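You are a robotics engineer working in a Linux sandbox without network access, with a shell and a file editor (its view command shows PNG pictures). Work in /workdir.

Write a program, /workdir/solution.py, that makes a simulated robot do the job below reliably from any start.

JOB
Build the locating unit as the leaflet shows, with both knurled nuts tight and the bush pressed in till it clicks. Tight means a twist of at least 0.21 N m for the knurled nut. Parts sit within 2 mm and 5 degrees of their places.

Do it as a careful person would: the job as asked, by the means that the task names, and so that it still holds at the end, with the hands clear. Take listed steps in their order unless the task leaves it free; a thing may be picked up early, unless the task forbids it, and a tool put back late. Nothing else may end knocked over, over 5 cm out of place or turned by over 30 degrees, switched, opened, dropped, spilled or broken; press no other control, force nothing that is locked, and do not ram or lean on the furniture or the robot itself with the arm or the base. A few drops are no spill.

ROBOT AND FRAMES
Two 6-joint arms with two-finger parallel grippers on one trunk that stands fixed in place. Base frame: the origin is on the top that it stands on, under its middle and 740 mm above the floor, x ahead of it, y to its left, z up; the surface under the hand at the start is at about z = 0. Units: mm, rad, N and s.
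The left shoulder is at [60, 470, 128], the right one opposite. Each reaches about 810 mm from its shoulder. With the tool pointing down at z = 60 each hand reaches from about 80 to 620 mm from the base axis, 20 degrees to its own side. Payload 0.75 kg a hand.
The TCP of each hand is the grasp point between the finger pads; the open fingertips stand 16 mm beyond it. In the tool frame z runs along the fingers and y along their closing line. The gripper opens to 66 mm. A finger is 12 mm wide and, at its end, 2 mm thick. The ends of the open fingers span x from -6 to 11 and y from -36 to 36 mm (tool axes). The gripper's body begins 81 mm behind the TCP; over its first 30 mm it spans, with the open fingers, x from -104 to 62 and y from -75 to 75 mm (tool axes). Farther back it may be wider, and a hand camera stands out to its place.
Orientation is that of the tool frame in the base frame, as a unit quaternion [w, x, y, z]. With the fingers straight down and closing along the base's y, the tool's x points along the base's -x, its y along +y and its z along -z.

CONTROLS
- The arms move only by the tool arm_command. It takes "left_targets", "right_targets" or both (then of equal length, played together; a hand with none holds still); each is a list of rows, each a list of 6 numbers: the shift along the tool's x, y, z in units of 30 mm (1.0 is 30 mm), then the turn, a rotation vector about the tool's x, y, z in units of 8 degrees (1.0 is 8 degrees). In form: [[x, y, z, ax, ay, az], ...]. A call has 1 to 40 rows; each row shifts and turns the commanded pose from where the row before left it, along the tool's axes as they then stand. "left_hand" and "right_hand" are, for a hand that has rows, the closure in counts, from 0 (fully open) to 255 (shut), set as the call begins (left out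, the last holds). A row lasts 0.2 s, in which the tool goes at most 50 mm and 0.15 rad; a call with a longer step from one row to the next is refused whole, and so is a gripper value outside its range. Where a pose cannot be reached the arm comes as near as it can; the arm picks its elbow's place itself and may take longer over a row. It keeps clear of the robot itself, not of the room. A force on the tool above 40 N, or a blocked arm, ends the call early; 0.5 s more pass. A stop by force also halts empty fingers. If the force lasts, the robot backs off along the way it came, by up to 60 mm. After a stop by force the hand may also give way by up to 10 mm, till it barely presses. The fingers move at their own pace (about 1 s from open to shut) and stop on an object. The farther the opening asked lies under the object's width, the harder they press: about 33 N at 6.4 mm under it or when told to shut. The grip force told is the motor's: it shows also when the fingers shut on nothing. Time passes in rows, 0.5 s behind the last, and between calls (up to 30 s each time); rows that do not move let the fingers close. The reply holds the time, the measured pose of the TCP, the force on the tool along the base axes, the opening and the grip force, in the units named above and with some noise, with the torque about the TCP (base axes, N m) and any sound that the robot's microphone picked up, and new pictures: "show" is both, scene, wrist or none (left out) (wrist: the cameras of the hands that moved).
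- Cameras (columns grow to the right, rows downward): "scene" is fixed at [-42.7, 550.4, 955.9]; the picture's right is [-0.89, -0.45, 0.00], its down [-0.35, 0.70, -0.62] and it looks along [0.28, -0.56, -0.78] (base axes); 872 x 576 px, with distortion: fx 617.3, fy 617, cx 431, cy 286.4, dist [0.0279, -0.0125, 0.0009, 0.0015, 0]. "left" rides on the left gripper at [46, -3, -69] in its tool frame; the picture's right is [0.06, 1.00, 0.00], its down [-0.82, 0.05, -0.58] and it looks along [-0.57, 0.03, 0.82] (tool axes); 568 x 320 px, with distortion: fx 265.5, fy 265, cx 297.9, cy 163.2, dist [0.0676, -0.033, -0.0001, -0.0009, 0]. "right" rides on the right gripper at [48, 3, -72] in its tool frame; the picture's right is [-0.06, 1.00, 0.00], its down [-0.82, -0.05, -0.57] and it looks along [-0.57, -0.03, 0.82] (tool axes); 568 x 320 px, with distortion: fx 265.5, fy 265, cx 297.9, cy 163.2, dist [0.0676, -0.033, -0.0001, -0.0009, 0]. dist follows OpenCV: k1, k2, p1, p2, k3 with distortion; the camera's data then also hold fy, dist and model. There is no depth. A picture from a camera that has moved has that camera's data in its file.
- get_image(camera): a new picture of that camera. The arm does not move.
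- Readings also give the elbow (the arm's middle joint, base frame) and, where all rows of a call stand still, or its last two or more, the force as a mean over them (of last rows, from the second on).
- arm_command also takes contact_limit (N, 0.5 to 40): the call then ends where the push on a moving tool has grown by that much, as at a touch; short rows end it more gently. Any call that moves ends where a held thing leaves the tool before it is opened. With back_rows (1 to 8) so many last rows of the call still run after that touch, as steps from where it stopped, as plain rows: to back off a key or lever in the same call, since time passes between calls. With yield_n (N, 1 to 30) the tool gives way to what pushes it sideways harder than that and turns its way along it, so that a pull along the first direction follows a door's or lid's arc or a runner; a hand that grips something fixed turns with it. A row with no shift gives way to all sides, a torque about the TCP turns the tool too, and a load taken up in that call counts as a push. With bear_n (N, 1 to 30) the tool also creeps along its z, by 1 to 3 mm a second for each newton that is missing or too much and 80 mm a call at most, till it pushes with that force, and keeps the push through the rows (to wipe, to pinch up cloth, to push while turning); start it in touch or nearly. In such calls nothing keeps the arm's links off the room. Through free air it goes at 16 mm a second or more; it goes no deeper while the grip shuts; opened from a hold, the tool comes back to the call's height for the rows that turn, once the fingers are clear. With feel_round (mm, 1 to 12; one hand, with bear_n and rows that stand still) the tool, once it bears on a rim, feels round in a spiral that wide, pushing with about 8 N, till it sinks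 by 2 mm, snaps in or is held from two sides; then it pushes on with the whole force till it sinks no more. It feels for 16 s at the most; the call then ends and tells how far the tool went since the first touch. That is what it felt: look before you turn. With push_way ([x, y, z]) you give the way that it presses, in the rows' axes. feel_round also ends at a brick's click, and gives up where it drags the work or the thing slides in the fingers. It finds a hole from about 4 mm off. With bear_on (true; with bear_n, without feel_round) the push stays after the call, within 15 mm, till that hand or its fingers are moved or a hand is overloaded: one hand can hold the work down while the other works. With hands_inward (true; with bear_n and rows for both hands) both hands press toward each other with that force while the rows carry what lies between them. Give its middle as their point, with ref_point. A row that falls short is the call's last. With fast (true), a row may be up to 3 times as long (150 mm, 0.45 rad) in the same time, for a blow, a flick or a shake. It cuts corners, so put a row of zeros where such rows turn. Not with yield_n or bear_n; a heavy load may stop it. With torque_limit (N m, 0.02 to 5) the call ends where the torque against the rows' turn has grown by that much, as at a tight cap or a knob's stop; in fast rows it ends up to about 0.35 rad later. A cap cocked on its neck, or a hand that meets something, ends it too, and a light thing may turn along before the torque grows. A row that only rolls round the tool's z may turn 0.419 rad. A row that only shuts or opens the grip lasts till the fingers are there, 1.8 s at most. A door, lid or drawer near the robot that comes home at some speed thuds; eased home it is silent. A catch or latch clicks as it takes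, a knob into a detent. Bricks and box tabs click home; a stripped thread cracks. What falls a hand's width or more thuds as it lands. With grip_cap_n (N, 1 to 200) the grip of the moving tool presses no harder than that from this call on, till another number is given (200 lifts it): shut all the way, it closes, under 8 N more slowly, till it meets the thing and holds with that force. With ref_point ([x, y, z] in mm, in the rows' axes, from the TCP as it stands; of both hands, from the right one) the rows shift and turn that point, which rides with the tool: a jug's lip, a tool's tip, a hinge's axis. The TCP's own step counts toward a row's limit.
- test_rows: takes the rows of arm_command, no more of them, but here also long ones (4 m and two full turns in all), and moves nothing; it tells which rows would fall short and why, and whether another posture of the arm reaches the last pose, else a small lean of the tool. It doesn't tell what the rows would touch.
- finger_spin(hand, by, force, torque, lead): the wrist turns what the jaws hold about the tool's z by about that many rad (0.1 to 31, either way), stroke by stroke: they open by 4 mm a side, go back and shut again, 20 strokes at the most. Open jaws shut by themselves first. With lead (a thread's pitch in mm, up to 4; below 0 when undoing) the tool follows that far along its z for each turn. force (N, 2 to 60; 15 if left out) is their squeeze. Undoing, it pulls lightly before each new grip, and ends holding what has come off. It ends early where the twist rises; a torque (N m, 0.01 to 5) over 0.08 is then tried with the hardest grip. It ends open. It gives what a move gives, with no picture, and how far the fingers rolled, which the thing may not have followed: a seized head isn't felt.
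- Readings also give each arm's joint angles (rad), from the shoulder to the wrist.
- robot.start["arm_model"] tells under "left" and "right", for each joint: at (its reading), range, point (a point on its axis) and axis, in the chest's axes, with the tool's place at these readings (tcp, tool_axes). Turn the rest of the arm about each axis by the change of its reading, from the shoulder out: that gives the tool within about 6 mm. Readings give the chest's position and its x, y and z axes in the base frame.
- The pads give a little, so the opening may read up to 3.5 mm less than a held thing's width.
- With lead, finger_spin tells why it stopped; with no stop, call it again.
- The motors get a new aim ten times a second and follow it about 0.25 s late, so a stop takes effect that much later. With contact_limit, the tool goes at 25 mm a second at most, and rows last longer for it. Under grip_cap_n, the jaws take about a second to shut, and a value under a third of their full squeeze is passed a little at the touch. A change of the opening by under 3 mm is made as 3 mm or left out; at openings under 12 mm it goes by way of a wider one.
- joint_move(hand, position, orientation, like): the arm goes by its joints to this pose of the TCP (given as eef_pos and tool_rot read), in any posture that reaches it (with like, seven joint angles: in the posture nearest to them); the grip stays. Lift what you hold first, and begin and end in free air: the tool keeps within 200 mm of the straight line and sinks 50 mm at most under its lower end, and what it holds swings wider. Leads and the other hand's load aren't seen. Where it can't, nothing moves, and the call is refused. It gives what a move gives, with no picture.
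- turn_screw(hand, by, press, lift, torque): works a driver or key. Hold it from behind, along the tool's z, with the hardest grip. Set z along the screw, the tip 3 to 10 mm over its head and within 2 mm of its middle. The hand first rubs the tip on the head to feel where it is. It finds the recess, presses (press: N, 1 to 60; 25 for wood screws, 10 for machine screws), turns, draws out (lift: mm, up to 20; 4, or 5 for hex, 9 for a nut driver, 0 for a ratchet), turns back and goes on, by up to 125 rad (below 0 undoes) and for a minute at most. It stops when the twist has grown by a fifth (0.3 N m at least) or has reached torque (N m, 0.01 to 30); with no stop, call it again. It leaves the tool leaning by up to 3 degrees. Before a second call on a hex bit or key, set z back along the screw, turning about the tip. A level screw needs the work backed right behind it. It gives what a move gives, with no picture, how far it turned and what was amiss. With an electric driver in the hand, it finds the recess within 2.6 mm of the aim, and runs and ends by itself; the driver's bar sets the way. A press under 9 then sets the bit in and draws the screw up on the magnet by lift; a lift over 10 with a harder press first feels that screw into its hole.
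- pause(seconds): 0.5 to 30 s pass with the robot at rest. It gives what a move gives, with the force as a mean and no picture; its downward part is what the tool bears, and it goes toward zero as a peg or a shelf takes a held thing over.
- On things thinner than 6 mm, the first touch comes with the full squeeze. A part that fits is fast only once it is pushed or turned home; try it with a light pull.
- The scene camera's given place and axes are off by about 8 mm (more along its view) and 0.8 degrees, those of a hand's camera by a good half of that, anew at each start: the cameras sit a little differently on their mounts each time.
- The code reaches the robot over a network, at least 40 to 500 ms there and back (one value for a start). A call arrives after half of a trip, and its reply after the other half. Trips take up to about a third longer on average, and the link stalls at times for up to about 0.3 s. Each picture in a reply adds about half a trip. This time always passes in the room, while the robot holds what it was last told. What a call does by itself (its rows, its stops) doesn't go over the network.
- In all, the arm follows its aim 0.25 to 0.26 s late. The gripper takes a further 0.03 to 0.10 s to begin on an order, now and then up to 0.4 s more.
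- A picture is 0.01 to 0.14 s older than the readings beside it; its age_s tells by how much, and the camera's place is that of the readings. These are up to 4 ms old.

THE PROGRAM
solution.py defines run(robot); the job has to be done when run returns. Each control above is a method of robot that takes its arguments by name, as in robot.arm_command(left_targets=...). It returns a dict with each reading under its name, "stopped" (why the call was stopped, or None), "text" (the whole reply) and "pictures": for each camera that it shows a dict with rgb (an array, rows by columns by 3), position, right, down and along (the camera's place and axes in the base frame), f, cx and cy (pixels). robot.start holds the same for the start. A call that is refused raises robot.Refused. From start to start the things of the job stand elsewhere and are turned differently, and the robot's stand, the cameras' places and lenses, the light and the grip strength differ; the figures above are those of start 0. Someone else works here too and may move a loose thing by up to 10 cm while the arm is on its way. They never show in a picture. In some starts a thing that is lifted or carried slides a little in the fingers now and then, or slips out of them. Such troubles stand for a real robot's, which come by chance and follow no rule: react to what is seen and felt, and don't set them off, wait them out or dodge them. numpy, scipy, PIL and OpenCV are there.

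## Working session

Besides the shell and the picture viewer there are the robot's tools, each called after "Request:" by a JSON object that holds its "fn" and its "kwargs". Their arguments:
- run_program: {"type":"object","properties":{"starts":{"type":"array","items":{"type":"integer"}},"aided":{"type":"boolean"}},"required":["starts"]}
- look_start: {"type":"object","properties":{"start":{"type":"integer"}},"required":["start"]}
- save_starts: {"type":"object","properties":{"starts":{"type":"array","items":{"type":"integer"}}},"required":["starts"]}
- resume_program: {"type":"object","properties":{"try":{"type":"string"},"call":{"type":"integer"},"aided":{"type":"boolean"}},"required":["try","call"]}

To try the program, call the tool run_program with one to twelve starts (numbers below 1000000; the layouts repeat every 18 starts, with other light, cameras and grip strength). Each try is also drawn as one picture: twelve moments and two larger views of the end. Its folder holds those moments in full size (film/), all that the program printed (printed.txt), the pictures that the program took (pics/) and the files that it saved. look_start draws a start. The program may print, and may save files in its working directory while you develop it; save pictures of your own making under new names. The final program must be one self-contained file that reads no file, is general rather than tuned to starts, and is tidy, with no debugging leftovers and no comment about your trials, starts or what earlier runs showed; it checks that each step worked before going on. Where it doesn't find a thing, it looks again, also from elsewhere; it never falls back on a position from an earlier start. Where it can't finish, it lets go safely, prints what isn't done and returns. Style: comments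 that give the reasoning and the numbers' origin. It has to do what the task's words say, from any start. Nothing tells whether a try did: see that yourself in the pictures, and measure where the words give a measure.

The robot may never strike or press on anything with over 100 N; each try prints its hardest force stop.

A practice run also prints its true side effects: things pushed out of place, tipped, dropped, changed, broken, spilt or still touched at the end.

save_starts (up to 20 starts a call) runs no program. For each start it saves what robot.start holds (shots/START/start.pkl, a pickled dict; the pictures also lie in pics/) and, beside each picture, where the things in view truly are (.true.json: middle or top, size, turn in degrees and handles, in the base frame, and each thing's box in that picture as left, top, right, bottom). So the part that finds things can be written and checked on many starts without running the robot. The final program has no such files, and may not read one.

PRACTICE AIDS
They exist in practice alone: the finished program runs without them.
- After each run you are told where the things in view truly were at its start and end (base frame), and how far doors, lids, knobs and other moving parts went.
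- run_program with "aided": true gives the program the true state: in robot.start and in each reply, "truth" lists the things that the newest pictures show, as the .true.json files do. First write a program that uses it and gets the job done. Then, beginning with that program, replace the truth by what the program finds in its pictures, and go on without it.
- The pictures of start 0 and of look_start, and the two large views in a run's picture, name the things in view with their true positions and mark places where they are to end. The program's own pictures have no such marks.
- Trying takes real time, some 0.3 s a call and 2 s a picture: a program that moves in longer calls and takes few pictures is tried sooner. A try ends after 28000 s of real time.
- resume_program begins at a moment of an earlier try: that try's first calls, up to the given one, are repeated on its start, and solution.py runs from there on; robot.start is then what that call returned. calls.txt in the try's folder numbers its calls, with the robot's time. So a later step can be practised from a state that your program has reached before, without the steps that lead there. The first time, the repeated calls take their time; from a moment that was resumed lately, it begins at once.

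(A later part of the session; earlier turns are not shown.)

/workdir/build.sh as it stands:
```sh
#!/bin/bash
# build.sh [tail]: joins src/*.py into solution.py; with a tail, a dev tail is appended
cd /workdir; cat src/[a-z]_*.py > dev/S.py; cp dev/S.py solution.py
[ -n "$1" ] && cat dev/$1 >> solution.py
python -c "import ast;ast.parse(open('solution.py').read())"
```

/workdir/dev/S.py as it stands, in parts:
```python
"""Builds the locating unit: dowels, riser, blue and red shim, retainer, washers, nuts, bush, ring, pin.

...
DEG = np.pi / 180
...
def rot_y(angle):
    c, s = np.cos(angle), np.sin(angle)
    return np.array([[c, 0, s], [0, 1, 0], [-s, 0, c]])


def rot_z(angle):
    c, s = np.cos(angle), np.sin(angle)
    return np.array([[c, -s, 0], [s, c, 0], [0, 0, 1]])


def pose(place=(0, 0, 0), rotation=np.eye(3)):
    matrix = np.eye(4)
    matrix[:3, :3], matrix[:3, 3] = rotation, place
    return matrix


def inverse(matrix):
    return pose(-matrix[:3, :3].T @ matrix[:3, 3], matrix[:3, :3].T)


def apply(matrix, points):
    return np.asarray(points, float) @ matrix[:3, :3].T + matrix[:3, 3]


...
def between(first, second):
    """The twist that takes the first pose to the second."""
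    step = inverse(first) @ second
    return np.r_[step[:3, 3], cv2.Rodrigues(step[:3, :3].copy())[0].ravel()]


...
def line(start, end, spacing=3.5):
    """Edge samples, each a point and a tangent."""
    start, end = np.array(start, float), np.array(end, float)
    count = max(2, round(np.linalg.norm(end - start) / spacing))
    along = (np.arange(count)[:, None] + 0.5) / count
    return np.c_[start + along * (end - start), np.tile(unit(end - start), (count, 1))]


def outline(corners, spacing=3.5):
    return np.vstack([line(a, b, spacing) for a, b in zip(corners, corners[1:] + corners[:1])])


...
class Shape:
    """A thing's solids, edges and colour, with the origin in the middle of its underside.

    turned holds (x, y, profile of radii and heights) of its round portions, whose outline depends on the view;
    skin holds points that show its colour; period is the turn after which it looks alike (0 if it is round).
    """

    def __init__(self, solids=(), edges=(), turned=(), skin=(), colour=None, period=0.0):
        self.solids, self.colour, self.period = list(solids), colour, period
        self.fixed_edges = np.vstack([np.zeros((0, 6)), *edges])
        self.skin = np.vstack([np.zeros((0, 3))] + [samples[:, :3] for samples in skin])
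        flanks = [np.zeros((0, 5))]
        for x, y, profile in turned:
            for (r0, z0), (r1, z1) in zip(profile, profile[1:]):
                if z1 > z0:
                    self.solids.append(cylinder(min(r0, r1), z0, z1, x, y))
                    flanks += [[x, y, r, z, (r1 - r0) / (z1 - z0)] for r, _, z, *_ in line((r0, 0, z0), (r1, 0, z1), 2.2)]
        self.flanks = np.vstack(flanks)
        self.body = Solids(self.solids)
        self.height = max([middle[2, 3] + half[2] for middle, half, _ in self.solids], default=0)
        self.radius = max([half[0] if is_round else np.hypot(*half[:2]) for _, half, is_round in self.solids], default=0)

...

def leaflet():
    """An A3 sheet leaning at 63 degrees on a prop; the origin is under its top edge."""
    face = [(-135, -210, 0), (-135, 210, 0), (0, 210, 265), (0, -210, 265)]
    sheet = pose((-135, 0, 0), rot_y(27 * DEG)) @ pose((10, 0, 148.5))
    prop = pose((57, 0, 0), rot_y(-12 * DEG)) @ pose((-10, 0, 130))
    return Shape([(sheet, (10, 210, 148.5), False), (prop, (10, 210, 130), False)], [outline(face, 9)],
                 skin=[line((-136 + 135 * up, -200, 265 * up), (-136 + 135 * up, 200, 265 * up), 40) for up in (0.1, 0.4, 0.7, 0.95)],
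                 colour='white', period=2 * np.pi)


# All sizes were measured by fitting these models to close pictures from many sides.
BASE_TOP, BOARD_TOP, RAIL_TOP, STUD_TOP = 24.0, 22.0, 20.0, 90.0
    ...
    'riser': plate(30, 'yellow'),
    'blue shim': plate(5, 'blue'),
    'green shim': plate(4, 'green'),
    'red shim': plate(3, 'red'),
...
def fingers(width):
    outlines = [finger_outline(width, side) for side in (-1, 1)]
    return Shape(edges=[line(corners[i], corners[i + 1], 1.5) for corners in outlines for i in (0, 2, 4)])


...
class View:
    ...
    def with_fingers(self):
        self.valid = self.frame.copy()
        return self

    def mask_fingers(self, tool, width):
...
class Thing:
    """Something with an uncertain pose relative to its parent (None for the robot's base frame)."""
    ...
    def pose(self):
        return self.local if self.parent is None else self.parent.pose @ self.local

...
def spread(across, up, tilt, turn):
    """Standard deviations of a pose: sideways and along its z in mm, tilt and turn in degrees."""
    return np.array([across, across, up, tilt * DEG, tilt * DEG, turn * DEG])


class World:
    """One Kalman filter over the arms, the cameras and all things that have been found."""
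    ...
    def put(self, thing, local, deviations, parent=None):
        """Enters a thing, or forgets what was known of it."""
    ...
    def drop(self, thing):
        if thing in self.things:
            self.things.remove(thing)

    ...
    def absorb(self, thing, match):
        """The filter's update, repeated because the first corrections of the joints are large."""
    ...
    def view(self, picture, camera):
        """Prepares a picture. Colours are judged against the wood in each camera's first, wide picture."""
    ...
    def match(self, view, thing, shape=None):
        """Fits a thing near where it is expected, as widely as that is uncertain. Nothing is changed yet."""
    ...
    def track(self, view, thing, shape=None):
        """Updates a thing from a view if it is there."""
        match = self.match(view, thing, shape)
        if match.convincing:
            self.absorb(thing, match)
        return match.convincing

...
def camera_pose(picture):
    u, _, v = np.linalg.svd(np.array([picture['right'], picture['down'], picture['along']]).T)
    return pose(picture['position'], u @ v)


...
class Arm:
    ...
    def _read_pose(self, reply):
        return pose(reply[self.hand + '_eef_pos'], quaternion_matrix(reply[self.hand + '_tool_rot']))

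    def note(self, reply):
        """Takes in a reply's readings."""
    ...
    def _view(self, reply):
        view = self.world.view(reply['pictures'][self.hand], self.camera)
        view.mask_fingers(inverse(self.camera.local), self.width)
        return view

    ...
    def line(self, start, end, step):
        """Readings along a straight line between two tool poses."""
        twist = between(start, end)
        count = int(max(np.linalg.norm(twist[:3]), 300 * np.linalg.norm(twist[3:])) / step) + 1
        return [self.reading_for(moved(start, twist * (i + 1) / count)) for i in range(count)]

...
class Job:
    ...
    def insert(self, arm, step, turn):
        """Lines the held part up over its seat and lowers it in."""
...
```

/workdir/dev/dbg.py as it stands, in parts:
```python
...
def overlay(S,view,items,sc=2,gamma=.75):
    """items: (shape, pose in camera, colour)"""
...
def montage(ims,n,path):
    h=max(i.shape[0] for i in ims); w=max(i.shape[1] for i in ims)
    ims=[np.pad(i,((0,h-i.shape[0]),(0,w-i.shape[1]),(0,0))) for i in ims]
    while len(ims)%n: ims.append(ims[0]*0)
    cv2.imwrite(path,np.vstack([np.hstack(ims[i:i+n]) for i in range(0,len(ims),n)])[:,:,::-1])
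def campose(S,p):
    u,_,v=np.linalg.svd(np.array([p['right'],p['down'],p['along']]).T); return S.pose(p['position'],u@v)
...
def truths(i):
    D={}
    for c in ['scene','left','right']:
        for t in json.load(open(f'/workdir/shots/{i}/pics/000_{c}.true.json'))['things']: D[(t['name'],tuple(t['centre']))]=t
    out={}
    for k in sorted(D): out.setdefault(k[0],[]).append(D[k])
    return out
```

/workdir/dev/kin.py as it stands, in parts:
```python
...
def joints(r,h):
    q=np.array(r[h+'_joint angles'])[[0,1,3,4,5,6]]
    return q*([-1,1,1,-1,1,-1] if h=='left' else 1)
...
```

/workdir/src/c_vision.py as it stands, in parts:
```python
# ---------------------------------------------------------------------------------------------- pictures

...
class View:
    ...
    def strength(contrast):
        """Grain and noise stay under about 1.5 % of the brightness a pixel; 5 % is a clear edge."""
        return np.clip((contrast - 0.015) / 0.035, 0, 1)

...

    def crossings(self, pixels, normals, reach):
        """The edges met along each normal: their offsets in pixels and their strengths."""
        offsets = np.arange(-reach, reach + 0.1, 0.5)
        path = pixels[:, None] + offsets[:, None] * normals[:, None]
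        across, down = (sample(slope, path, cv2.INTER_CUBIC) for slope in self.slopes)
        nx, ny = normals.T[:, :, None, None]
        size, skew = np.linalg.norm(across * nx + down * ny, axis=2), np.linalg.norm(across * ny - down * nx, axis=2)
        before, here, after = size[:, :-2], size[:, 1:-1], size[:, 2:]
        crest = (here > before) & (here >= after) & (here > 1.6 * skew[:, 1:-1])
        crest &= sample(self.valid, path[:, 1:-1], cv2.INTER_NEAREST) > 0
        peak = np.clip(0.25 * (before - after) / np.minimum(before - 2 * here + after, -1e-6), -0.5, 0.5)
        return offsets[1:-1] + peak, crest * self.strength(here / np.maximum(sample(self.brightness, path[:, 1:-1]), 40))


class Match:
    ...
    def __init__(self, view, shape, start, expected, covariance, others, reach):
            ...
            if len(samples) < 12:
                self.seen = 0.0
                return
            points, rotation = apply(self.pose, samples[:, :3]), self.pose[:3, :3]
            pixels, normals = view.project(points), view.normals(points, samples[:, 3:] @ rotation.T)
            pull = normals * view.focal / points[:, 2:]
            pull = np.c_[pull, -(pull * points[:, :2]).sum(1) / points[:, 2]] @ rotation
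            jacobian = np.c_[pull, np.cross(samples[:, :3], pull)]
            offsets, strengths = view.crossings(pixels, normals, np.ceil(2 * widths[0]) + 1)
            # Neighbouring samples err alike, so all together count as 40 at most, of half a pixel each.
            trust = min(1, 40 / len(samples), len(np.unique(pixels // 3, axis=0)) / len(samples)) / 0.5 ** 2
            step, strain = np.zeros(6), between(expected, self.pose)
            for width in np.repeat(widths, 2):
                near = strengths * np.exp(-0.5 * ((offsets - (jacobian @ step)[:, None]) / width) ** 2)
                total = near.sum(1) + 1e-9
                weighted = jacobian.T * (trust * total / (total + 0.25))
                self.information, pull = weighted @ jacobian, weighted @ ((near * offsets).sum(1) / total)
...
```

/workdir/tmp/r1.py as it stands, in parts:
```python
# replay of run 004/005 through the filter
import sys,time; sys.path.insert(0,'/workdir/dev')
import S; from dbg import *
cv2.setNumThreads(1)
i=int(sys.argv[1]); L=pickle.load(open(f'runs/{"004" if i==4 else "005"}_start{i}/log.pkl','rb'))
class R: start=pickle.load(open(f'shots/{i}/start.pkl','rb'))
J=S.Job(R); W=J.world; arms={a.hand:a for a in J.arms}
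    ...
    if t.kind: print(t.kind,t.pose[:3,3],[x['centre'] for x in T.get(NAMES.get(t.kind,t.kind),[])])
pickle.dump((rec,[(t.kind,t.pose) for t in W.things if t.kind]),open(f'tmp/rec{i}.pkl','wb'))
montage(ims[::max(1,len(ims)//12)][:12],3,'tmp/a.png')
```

View /workdir/tmp/a.png

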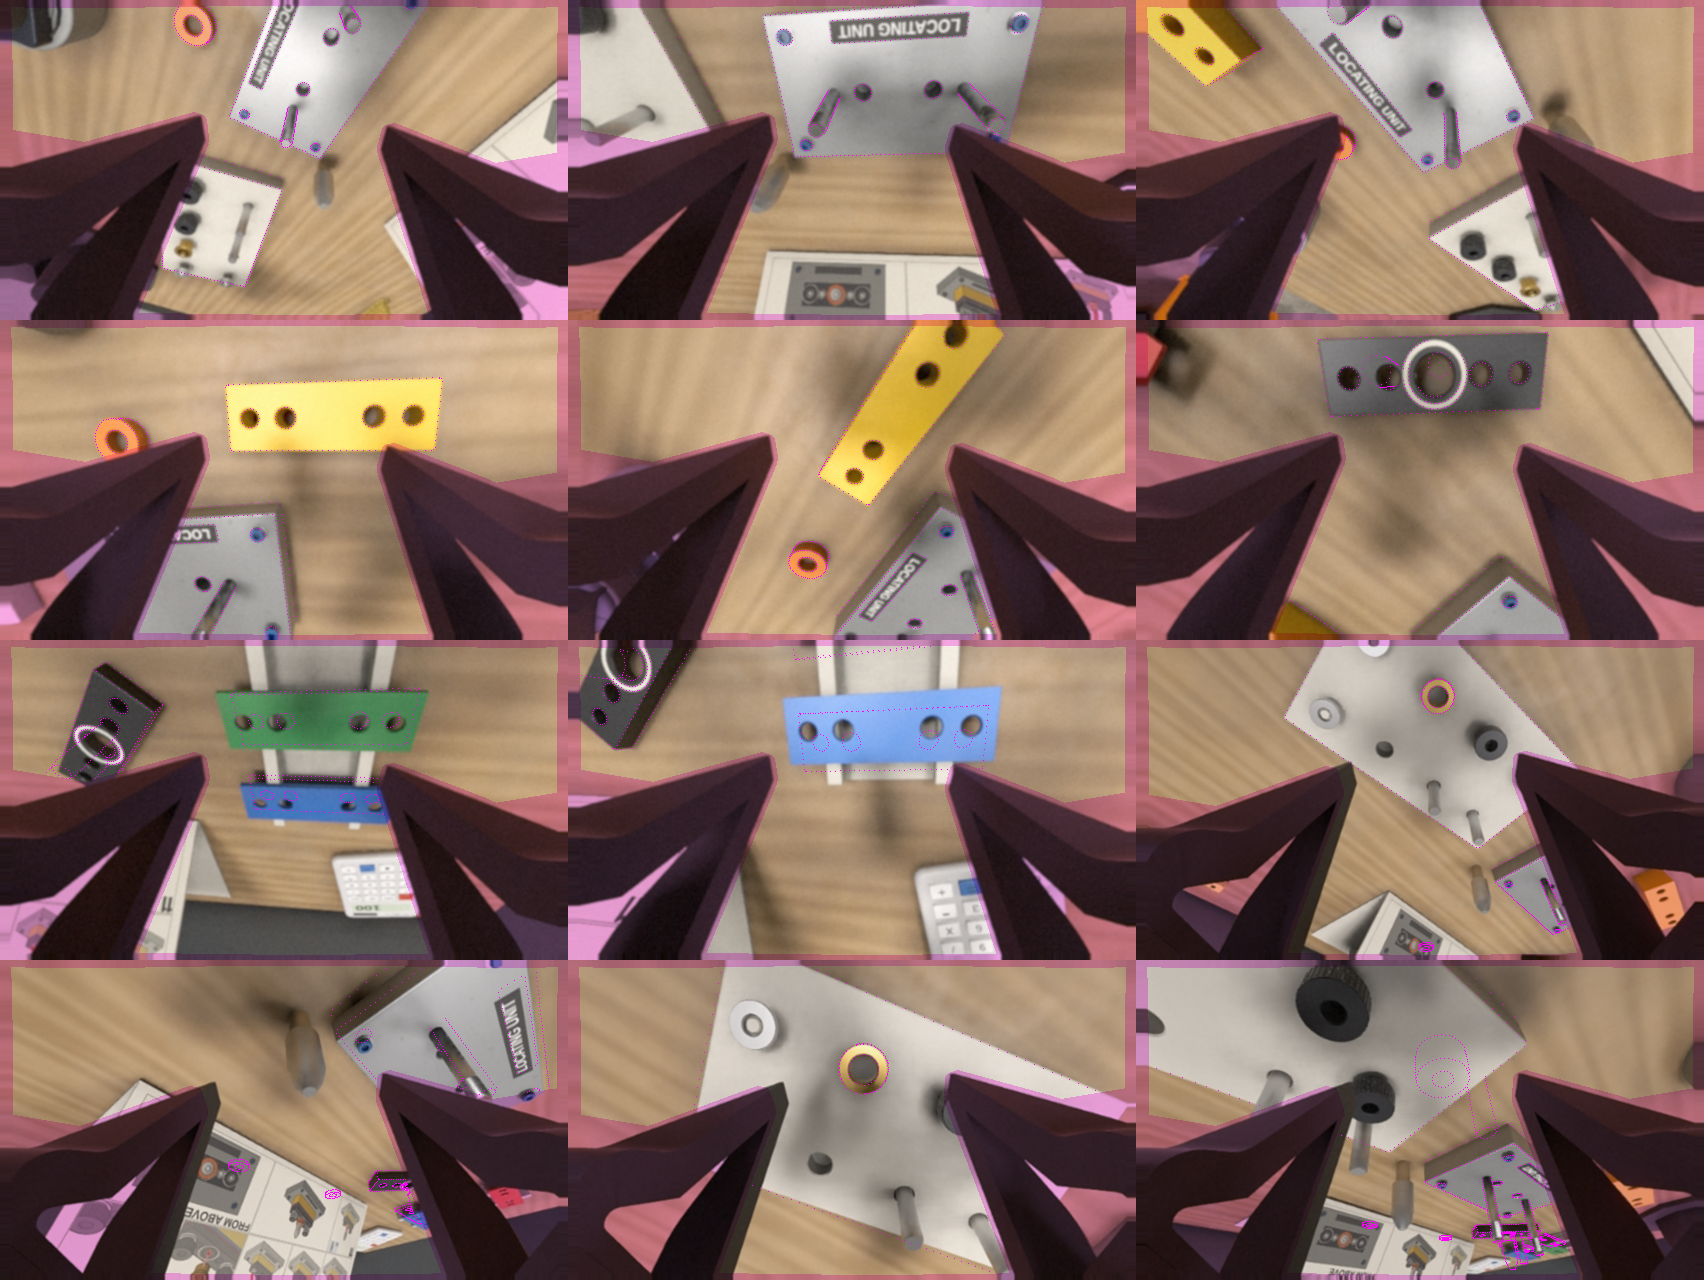

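```bash
cd /workdir && python - <<'E'
import re
def sub(p,a,b,n=1):
    s=open(p).read(); assert a in s,(p,a); open(p,'w').write(s.replace(a,b))
B,C,D='src/b_shapes.py','src/c_vision.py','src/d_world.py'
sub(B,"colour=None, period=0.0):\n        self.solids, self.colour, self.period = list(solids), colour, period","colour=None, period=0.0, contrast=1.0):\n        self.solids, self.colour, self.period, self.contrast = list(solids), colour, period, contrast")
sub(B,"period is the turn after which it looks alike (0 if it is round).","period is the turn after which it looks alike (0 if it is round);\n    contrast scales how strong an edge has to be.")
sub(B,"for corners in outlines for i in (0, 2, 4)])","for corners in outlines for i in (0, 2, 4)], contrast=4)")
sub(C,"def crossings(self, pixels, normals, reach):","def crossings(self, pixels, normals, reach, contrast):")
sub(C,"self.strength(here / np.maximum(","self.strength(here / contrast / np.maximum(")
sub(C,"np.ceil(2 * widths[0]) + 1)","np.ceil(2 * widths[0]) + 1, shape.contrast)")
E
./build.sh
cat > tmp/s2.py <<'E'
import sys,time; sys.path.insert(0,'/workdir/dev')
import S; from dbg import *
cv2.setNumThreads(1)
res={}
for i in (0,2,3,4,6,7,8,9,10,12,13,15,16):
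    st=pickle.load(open(f'shots/{i}/start.pkl','rb')); p=st['pictures']['scene']; T=truths(i)
    if 'leaflet' not in T: continue
    W=S.World(); cam=W.put(S.Thing(),campose(S,p),S.spread(6,10,.6,.6)); v=W.view(p,cam)
    for k in['riser','board','red shim','green shim','blue shim','ring','retainer']:
        for t in T.get(NAMES.get(k,k),[]):
            th=W.put(S.Thing(k),S.pose((*t['centre'][:2],t['foot_top_z'][0]),S.rot_z(np.radians(t['yaw']))),S.spread(.4,.2,.1,.4)); W.track(v,th)
    t=T['leaflet'][0]; L=S.pose((*t['centre'][:2],0),S.rot_z(np.radians(t['yaw']+90))); out=[]
    for ridge in(0,10,20,30,39):
        face=[(-96,-210,1),(-96,210,1),(ridge,210,265),(ridge,-210,265)]; sh=S.Shape(edges=[S.outline(face,9)],period=6.28)
        th=W.put(S.Thing(),L,S.spread(3,1,.1,.5)); m=W.match(v,th,sh); out.append(f'{ridge}: q{m.quality:.2f} s{m.strain:.1f}'); W.drop(th)
    print(i,*out)
E
export OMP_NUM_THREADS=1 OPENBLAS_NUM_THREADS=1; python tmp/s2.py
```

```text
2 0: q0.44 s5.7 10: q0.59 s3.3 20: q0.51 s5.4 30: q0.46 s4.1 39: q0.76 s5.8
3 0: q0.64 s2.4 10: q0.72 s3.7 20: q0.85 s1.7 30: q0.59 s4.5 39: q0.86 s1.8
4 0: q0.44 s3.5 10: q0.70 s4.1 20: q0.72 s1.5 30: q0.71 s3.6 39: q0.61 s6.1
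6 0: q0.48 s5.0 10: q0.60 s4.0 20: q0.62 s1.8 30: q0.63 s3.5 39: q0.81 s6.6
9 0: q0.46 s3.0 10: q0.38 s3.4 20: q0.42 s3.2 30: q0.47 s7.1 39: q0.44 s5.5
10 0: q0.51 s3.8 10: q0.51 s1.9 20: q0.44 s4.3 30: q0.50 s6.6 39: q0.71 s5.3
12 0: q0.55 s5.7 10: q0.67 s3.1 20: q0.63 s4.2 30: q0.48 s4.0 39: q0.76 s5.8
15 0: q0.44 s3.7 10: q0.46 s4.1 20: q0.33 s3.8 30: q0.45 s4.3 39: q0.58 s5.2
16 0: q0.54 s2.9 10: q0.57 s4.2 20: q0.37 s4.9 30: q0.49 s4.2 39: q0.79 s4.9
```

```bash
cd /workdir && python - <<'E'
s=open('tmp/s2.py').read()
s=s[:s.index("    for ridge in")]+"""    sh=S.Shape(edges=[S.outline([(0,-210,0),(0,210,0),(0,210,297),(0,-210,297)],9)],period=6.28); best=None
    for a in(20,24,28,32):
      for dx in (-96,-85):
        th=W.put(S.Thing(),L@S.pose((dx,0,0),S.rot_y(np.radians(a))),S.spread(20,20,4,3)); m=W.match(v,th,sh); W.drop(th)
        if not best or m.quality>best.quality: best=m
    M=S.inverse(L)@cam.pose@best.pose; print(i,round(best.quality,2),M[:3,3],np.degrees(S.between(np.eye(4),M)[3:]),S.apply(M,[(0,0,297)]),t['size'])
"""
open('tmp/s2.py','w').write(s)
E
export OMP_NUM_THREADS=1 OPENBLAS_NUM_THREADS=1; python tmp/s2.py
```

```text
2 0.98 [-106.76   14.43   21.24] [ 0.21 30.26  0.82] [[ 42.93  14.5  277.76]] [420.0, 193.0, 265.0]
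3 0.95 [-88.04   1.63 -12.29] [-0.53 34.2  -0.44] [[ 78.91   3.56 233.33]] [420.0, 193.0, 265.0]
4 0.88 [-98.56   1.52  12.13] [ 0.22 31.31 -0.07] [[ 55.77   0.32 265.88]] [420.0, 193.0, 265.0]
6 0.9 [-101.46    3.32   16.07] [ 0.5  30.99  0.07] [[ 51.46   0.96 270.66]] [420.0, 193.0, 265.0]
9 0.66 [-107.62   10.84   17.26] [ 1.36 29.33  2.81] [[ 37.96   7.72 276.12]] [420.0, 193.0, 265.0]
10 0.86 [-104.29    7.76   16.85] [ 0.61 30.62  0.28] [[ 47.     5.11 272.41]] [420.0, 193.0, 265.0]
12 1.0 [-104.8    11.33   18.23] [ 0.39 30.38  0.71] [[ 45.42  10.33 274.43]] [420.0, 193.0, 265.0]
15 0.64 [-103.26  -12.7    13.9 ] [-1.47 30.03 -1.84] [[ 45.47  -7.87 270.93]] [420.0, 193.0, 265.0]
16 0.86 [-88.01   1.5    3.18] [-0.39 30.77 -0.54] [[ 63.92   2.68 258.38]] [420.0, 193.0, 265.0]
```

```bash
cd /workdir && python - <<'E'
s=open('tmp/s2.py').read()
s=s[:s.index("    sh=S.Shape")]+"""    for hw in(210,213):
      for ln in(297,301,305):
        sh=S.Shape(edges=[S.outline([(0,-hw,0),(0,hw,0),(0,hw,ln),(0,-hw,ln)],9)],period=6.28)
        th=W.put(S.Thing(),L@S.pose((-96,0,0),S.rot_y(np.radians(30))),S.spread(10,10,2,2)); m=W.match(v,th,sh); W.drop(th)
        M=S.inverse(L)@cam.pose@m.pose; res.setdefault((hw,ln),[]).append([m.quality,*M[:3,3],np.degrees(S.between(np.eye(4),M)[4])])
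for k,r in res.items(): print(k,np.median(r,0),np.std(r,0))
"""
open('tmp/s2.py','w').write(s)
E
export OMP_NUM_THREADS=1 OPENBLAS_NUM_THREADS=1; python tmp/s2.py
```

```text
(210, 297) [   0.88 -100.97    2.95   15.2    31.04] [0.14 7.   5.01 9.52 1.26]
(210, 301) [  0.87 -96.7    1.18   6.67  30.14] [0.13 5.43 2.68 7.42 0.8 ]
(210, 305) [  0.88 -88.2   -0.49  -5.63  29.66] [0.13 3.35 4.82 4.78 0.95]
(213, 297) [  0.88 -96.14   0.69   8.14  32.02] [ 0.13  7.77  4.37 12.66  1.53]
(213, 301) [  0.88 -95.32  -0.86   4.03  30.69] [ 0.12  4.81  3.5  10.14  1.24]
(213, 305) [  0.88 -86.85  -4.27  -7.92  30.2 ] [0.13 2.54 5.88 6.83 0.8 ]
```

```bash
cd /workdir && cat > dev/ed.py <<'E'
def sub(p,a,b):
    import glob
    p=glob.glob(f'/workdir/src/{p}_*.py')[0] if len(p)==1 else p
    s=open(p).read(); assert s.count(a)>=1,('MISSING',p,a[:70]); open(p,'w').write(s.replace(a,b))
def cut(p,a,b,new):
    """replaces from the start of a up to the start of b"""
    import glob
    p=glob.glob(f'/workdir/src/{p}_*.py')[0]; s=open(p).read(); i=s.index(a); j=s.index(b,i+1) if b else len(s); open(p,'w').write(s[:i]+new+s[j:])
E
python - <<'E'
import sys; sys.path.insert(0,'dev')
from ed import *
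cut('b','def leaflet():','# All sizes','''def leaflet():
    """A sheet of 421 x 303 mm leaning back by 30 degrees on a prop; the origin is under the sheet's middle."""
    sheet, prop = pose((-76, 0, 2), rot_y(30 * DEG)), pose((117, 0, 0), rot_y(-9 * DEG))
    face = [tuple(corner) for corner in apply(sheet, [(0, -210.5, 0), (0, 210.5, 0), (0, 210.5, 303), (0, -210.5, 303)])]
    slabs = [(sheet @ pose((10, 0, 151)), (10, 210, 151), False), (prop @ pose((-10, 0, 132)), (10, 210, 132), False)]
    return Shape(slabs, [outline(face, 9)], colour='white', period=2 * np.pi,
                 skin=[line(*apply(sheet, [(-1, -200, up), (-1, 200, up)]), 40) for up in (30, 120, 210, 285)])


''')
E
./build.sh
cat > tmp/r2.py <<'E'
# replay with things set from truth: statistics of true matches, tints, and the search's false finds
import sys,time; sys.path.insert(0,'/workdir/dev')
import S; from dbg import *
cv2.setNumThreads(1)
i=int(sys.argv[1]); L=pickle.load(open(f'runs/{"004" if i==4 else "005"}_start{i}/log.pkl','rb'))
class R: start=pickle.load(open(f'shots/{i}/start.pkl','rb'))
J=S.Job(R); W=J.world; arms={a.hand:a for a in J.arms}; T=truths(i)
v=W.view(R.start['pictures']['scene'],J.scene)
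W.put(S.Thing('base'),S.pose({4:(241,49,0),6:(339,48.7,0),16:(295,99,0),13:(337.6,-50.3,0)}[i]),S.spread(3,.1,.05,.5))
for k in S.WANTED:
    for t in T.get(NAMES.get(k,k),[]):
        M=S.pose((*t['centre'][:2],t['foot_top_z'][0]),S.rot_z(np.radians(t['yaw'])))
        if k=='leaflet': M=M@S.pose((0,0,0),S.rot_z(np.pi/2))@S.pose((-20,0,0))
        W.put(S.Thing(k),M,S.spread(.4 if k!='leaflet' else 3,.2,.1,.4))
data=[]
for pas in(0,1):
  for k,r in enumerate(L):
    h=r.get('hand')
    if h not in r['pictures'] or 'leaf' in r['tag'] or r['tag']=='finger': continue
    a=arms[h]; a.note(r); v=a._view(r)
    if pas==0: W.track(v.with_fingers(),a.tool,S.fingers(a.width))
    v.mask_fingers(S.inverse(a.camera.local),a.width); ms=[]
    for th in list(W.things):
        if th.kind:
            m=W.match(v,th)
            if m.convincing and th.kind not in('leaflet','pin','dowel','washer') and m.pose[2,3]<400: W.absorb(th,m)
            ms.append((th.kind,m.seen,m.quality,m.colour,m.strain,m.pose[2,3]))
    if pas: data.append(dict(i=i,k=k,h=h,cam=a.camera.pose.copy(),mount=a.camera.local.copy(),width=a.width,ms=ms,wood=v.wood))
for a in J.arms: print(np.degrees(a.joints.offsets),a.camera.local[:3,3])
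pickle.dump((data,[(t.kind,t.pose) for t in W.things if t.kind]),open(f'tmp/rec{i}.pkl','wb'))
for kind in S.WANTED:
    M=np.array([m[1:] for d in data for m in d['ms'] if m[0]==kind and m[1]>.5 and m[5]<380])
    if len(M): print(kind,len(M),'q',np.percentile(M[:,1],[0,10,50]),'c',np.percentile(M[:,2],[0,10,50]),'s',np.percentile(M[:,3],[50,90,100]))
print([(t.kind,t.pose[:3,3].round(1).tolist()) for t in W.things if t.kind in('base','board')])
E
export OMP_NUM_THREADS=1 OPENBLAS_NUM_THREADS=1; (python tmp/r2.py 4; python tmp/r2.py 6)>tmp/o1 & (python tmp/r2.py 13; python tmp/r2.py 16) > tmp/o2; wait; cat tmp/o1 tmp/o2
```

```text
[ 1.53 -0.86  1.   -4.31 -2.36  8.46] [ 50.58  -1.38 -70.94]
[-1.66 -1.52 -0.03  1.69  2.07  3.49] [ 49.04   9.44 -70.42]
base 14 q [0.26 0.38 0.84] c [0.96 0.97 1.  ] s [2.52 5.97 7.98]
board 7 q [0.68 0.69 0.95] c [0.79 0.8  0.87] s [6.69 7.9  8.32]
riser 7 q [0.81 0.81 0.92] c [0.75 0.9  1.  ] s [1.77 2.94 3.67]
green shim 4 q [0.82 0.85 0.91] c [0.92 0.94 0.99] s [3.77 4.97 5.25]
blue shim 5 q [0.83 0.84 0.91] c [0.97 0.98 1.  ] s [2.46 3.43 3.67]
red shim 1 q [0.81 0.81 0.81] c [1. 1. 1.] s [1.5 1.5 1.5]
retainer 10 q [0.66 0.7  0.82] c [0.75 0.81 0.87] s [2.49 3.58 5.15]
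ring 11 q [0.22 0.93 0.97] c [0.39 0.97 1.  ] s [1.89 6.47 7.24]
nut 16 q [0.   0.21 0.78] c [0.08 0.5  0.92] s [2.52 6.48 7.02]
bush 8 q [0.23 0.47 0.76] c [0.11 0.41 0.88] s [1.56 4.17 7.4 ]
washer 12 q [0.13 0.16 0.51] c [0.56 0.57 0.96] s [2.77 5.6  8.5 ]
dowel 17 q [0.34 0.68 0.82] c [0.58 0.63 0.88] s [2.95 4.53 5.8 ]
pin 15 q [0.16 0.28 0.78] c [0.04 0.16 0.35] s [3.16 4.28 7.03]
[('base', [241.7, 49.1, -0.3]), ('board', [223.6, -246.1, -0.1])]
[ 0.63  0.08 -0.25 -0.59  1.22 -8.24] [ 44.22  -3.61 -74.23]
[ 0.5   0.12  0.19 -0.94 -0.53  0.02] [ 51.54   1.53 -70.67]
base 53 q [0.75 0.82 0.87] c [0.95 1.   1.  ] s [1.1  1.82 2.05]
board 14 q [0.88 0.91 1.  ] c [0.88 0.88 0.91] s [1.11 1.55 2.31]
riser 10 q [0.89 0.9  0.96] c [0.98 0.99 1.  ] s [0.93 1.82 2.21]
green shim 12 q [0.78 0.79 0.81] c [1. 1. 1.] s [1.32 1.94 2.21]
blue shim 12 q [0.76 0.77 0.83] c [0.99 1.   1.  ] s [0.66 0.86 1.03]
red shim 12 q [0.76 0.84 0.93] c [0.95 0.97 1.  ] s [0.82 0.99 1.09]
retainer 18 q [0.77 0.78 0.84] c [0.74 0.79 0.82] s [0.84 1.96 2.46]
ring 5 q [0.95 0.95 0.96] c [0.98 0.99 1.  ] s [0.76 0.85 0.9 ]
nut 54 q [0.59 0.65 0.78] c [0.39 0.83 0.91] s [0.79 2.04 2.71]
bush 13 q [0.57 0.78 0.85] c [0.   0.01 0.69] s [1.03 1.59 1.71]
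washer 15 q [0.61 0.67 0.82] c [0.97 0.99 1.  ] s [1.93 2.34 3.04]
dowel 36 q [0.32 0.67 0.8 ] c [0.54 0.61 0.82] s [1.06 1.91 2.74]
pin 25 q [0.56 0.64 0.76] c [0.15 0.24 0.5 ] s [1.38 2.08 2.68]
[('base', [339.3, 49.9, -0.0]), ('board', [358.1, -197.5, -0.3])]
[ 0.83 -0.28  1.24 -3.34 -1.98  1.17] [ 48.49  -4.45 -69.37]
[ 0.23  0.03  0.53 -0.97 -0.86 -1.22] [ 52.9    6.82 -73.72]
base 52 q [0.82 0.86 0.91] c [0.96 1.   1.  ] s [1.41 4.02 6.87]
board 13 q [0.87 0.91 0.98] c [0.88 0.91 0.94] s [1.14 1.48 1.63]
riser 15 q [0.7  0.84 0.98] c [0.61 0.69 1.  ] s [1.45 3.64 5.85]
green shim 13 q [0.78 0.83 0.9 ] c [0.87 0.9  1.  ] s [2.47 3.74 3.91]
blue shim 15 q [0.74 0.78 0.82] c [0.98 0.99 1.  ] s [1.03 1.71 1.88]
red shim 9 q [0.88 0.89 0.94] c [0.07 0.45 0.95] s [1.18 2.23 2.61]
retainer 48 q [0.58 0.83 0.89] c [0.83 0.85 0.88] s [0.91 1.97 3.03]
ring 2 q [0.98 0.98 0.99] c [1. 1. 1.] s [0.81 0.96 0.99]
nut 40 q [0.62 0.68 0.83] c [0.65 0.9  0.93] s [0.84 1.33 2.62]
bush 13 q [0.54 0.8  0.87] c [0.   0.07 0.91] s [1.05 1.39 1.96]
washer 15 q [0.56 0.69 0.88] c [0.96 0.98 1.  ] s [2.29 3.62 3.73]
dowel 35 q [0.5  0.76 0.84] c [0.57 0.7  0.82] s [2.75 3.49 7.47]
pin 35 q [0.39 0.69 0.78] c [0.22 0.34 0.42] s [3.6  4.9  5.22]
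[('base', [290.8, 98.8, 0.0]), ('board', [261.7, -184.6, -0.4])]Traceback (most recent call last):
  File "/workdir/tmp/r2.py", line 25, in <module>
    m=W.match(v,th)
  File "/workdir/dev/S.py", line 618, in match
    starts += [start for _, start in best_shifts(view, shape, turned, expected[:3, :2].T, radius)[:3]]
                                     ~~~~~~~~~~~^^^^^^^^^^^^^^^^^^^^^^^^^^^^^^^^^^^^^^^^^^^^^^^^^
  File "/workdir/dev/S.py", line 475, in best_shifts
    ridges = sample(view.likeness[key], view.project(points + shifts[:, None]))
  File "/workdir/dev/S.py", line 310, in sample
    return cv2.remap(image, pixels[..., 0], pixels[..., 1], how)
           ~~~~~~~~~^^^^^^^^^^^^^^^^^^^^^^^^^^^^^^^^^^^^^^^^^^^^
cv2.error: OpenCV(4.12.0) /io/opencv/modules/imgproc/src/imgwarp.cpp:1713: error: (-215:Assertion failed) dst.cols < SHRT_MAX && dst.rows < SHRT_MAX && src.cols < SHRT_MAX && src.rows < SHRT_MAX in function 'remap'
```

```bash
cd /workdir && cat > tmp/t.py <<'E'
import sys,time; sys.path.insert(0,'/workdir/dev')
import S; from dbg import *
L=pickle.load(open('runs/004_start4/log.pkl','rb'))
class R: start=pickle.load(open(f'shots/4/start.pkl','rb'))
J=S.Job(R); W=J.world; a=J.arms[1]; print(a.camera.local, S.inverse(a._read_pose(L[40]))@S.camera_pose(L[40]['pictures']['right']))
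ims=[]
for k in(40,44):
    a.note(L[k]); v=a._view(L[k]).with_fingers(); F=S.fingers(a.width); m=W.match(v,a.tool,F); print(a.width,m.quality,m.strain,S.inverse(m.pose)[:3,3])
    ims.append(overlay(S,v,[(F,m.pose,(0,255,0)),(F,S.inverse(a.camera.local),(255,0,255))],3,.5)[250:])
montage(ims,1,'tmp/a.png')
E
python tmp/t.py
```

```text
[[ -0.06  -0.82  -0.57  46.73]
 [  1.    -0.05  -0.03   2.98]
 [ -0.    -0.57   0.82 -71.75]
 [  0.     0.     0.     1.  ]] [[ -0.06  -0.82  -0.57  47.4 ]
 [  1.    -0.05  -0.03   2.97]
 [ -0.    -0.57   0.82 -71.97]
 [  0.     0.     0.     1.  ]]
66.1 0.8743623121092768 4.6983130987636725 [ 49.15   9.15 -70.23]
66.1 0.8681993283017416 4.708248596869896 [ 49.14   9.16 -70.19]
```

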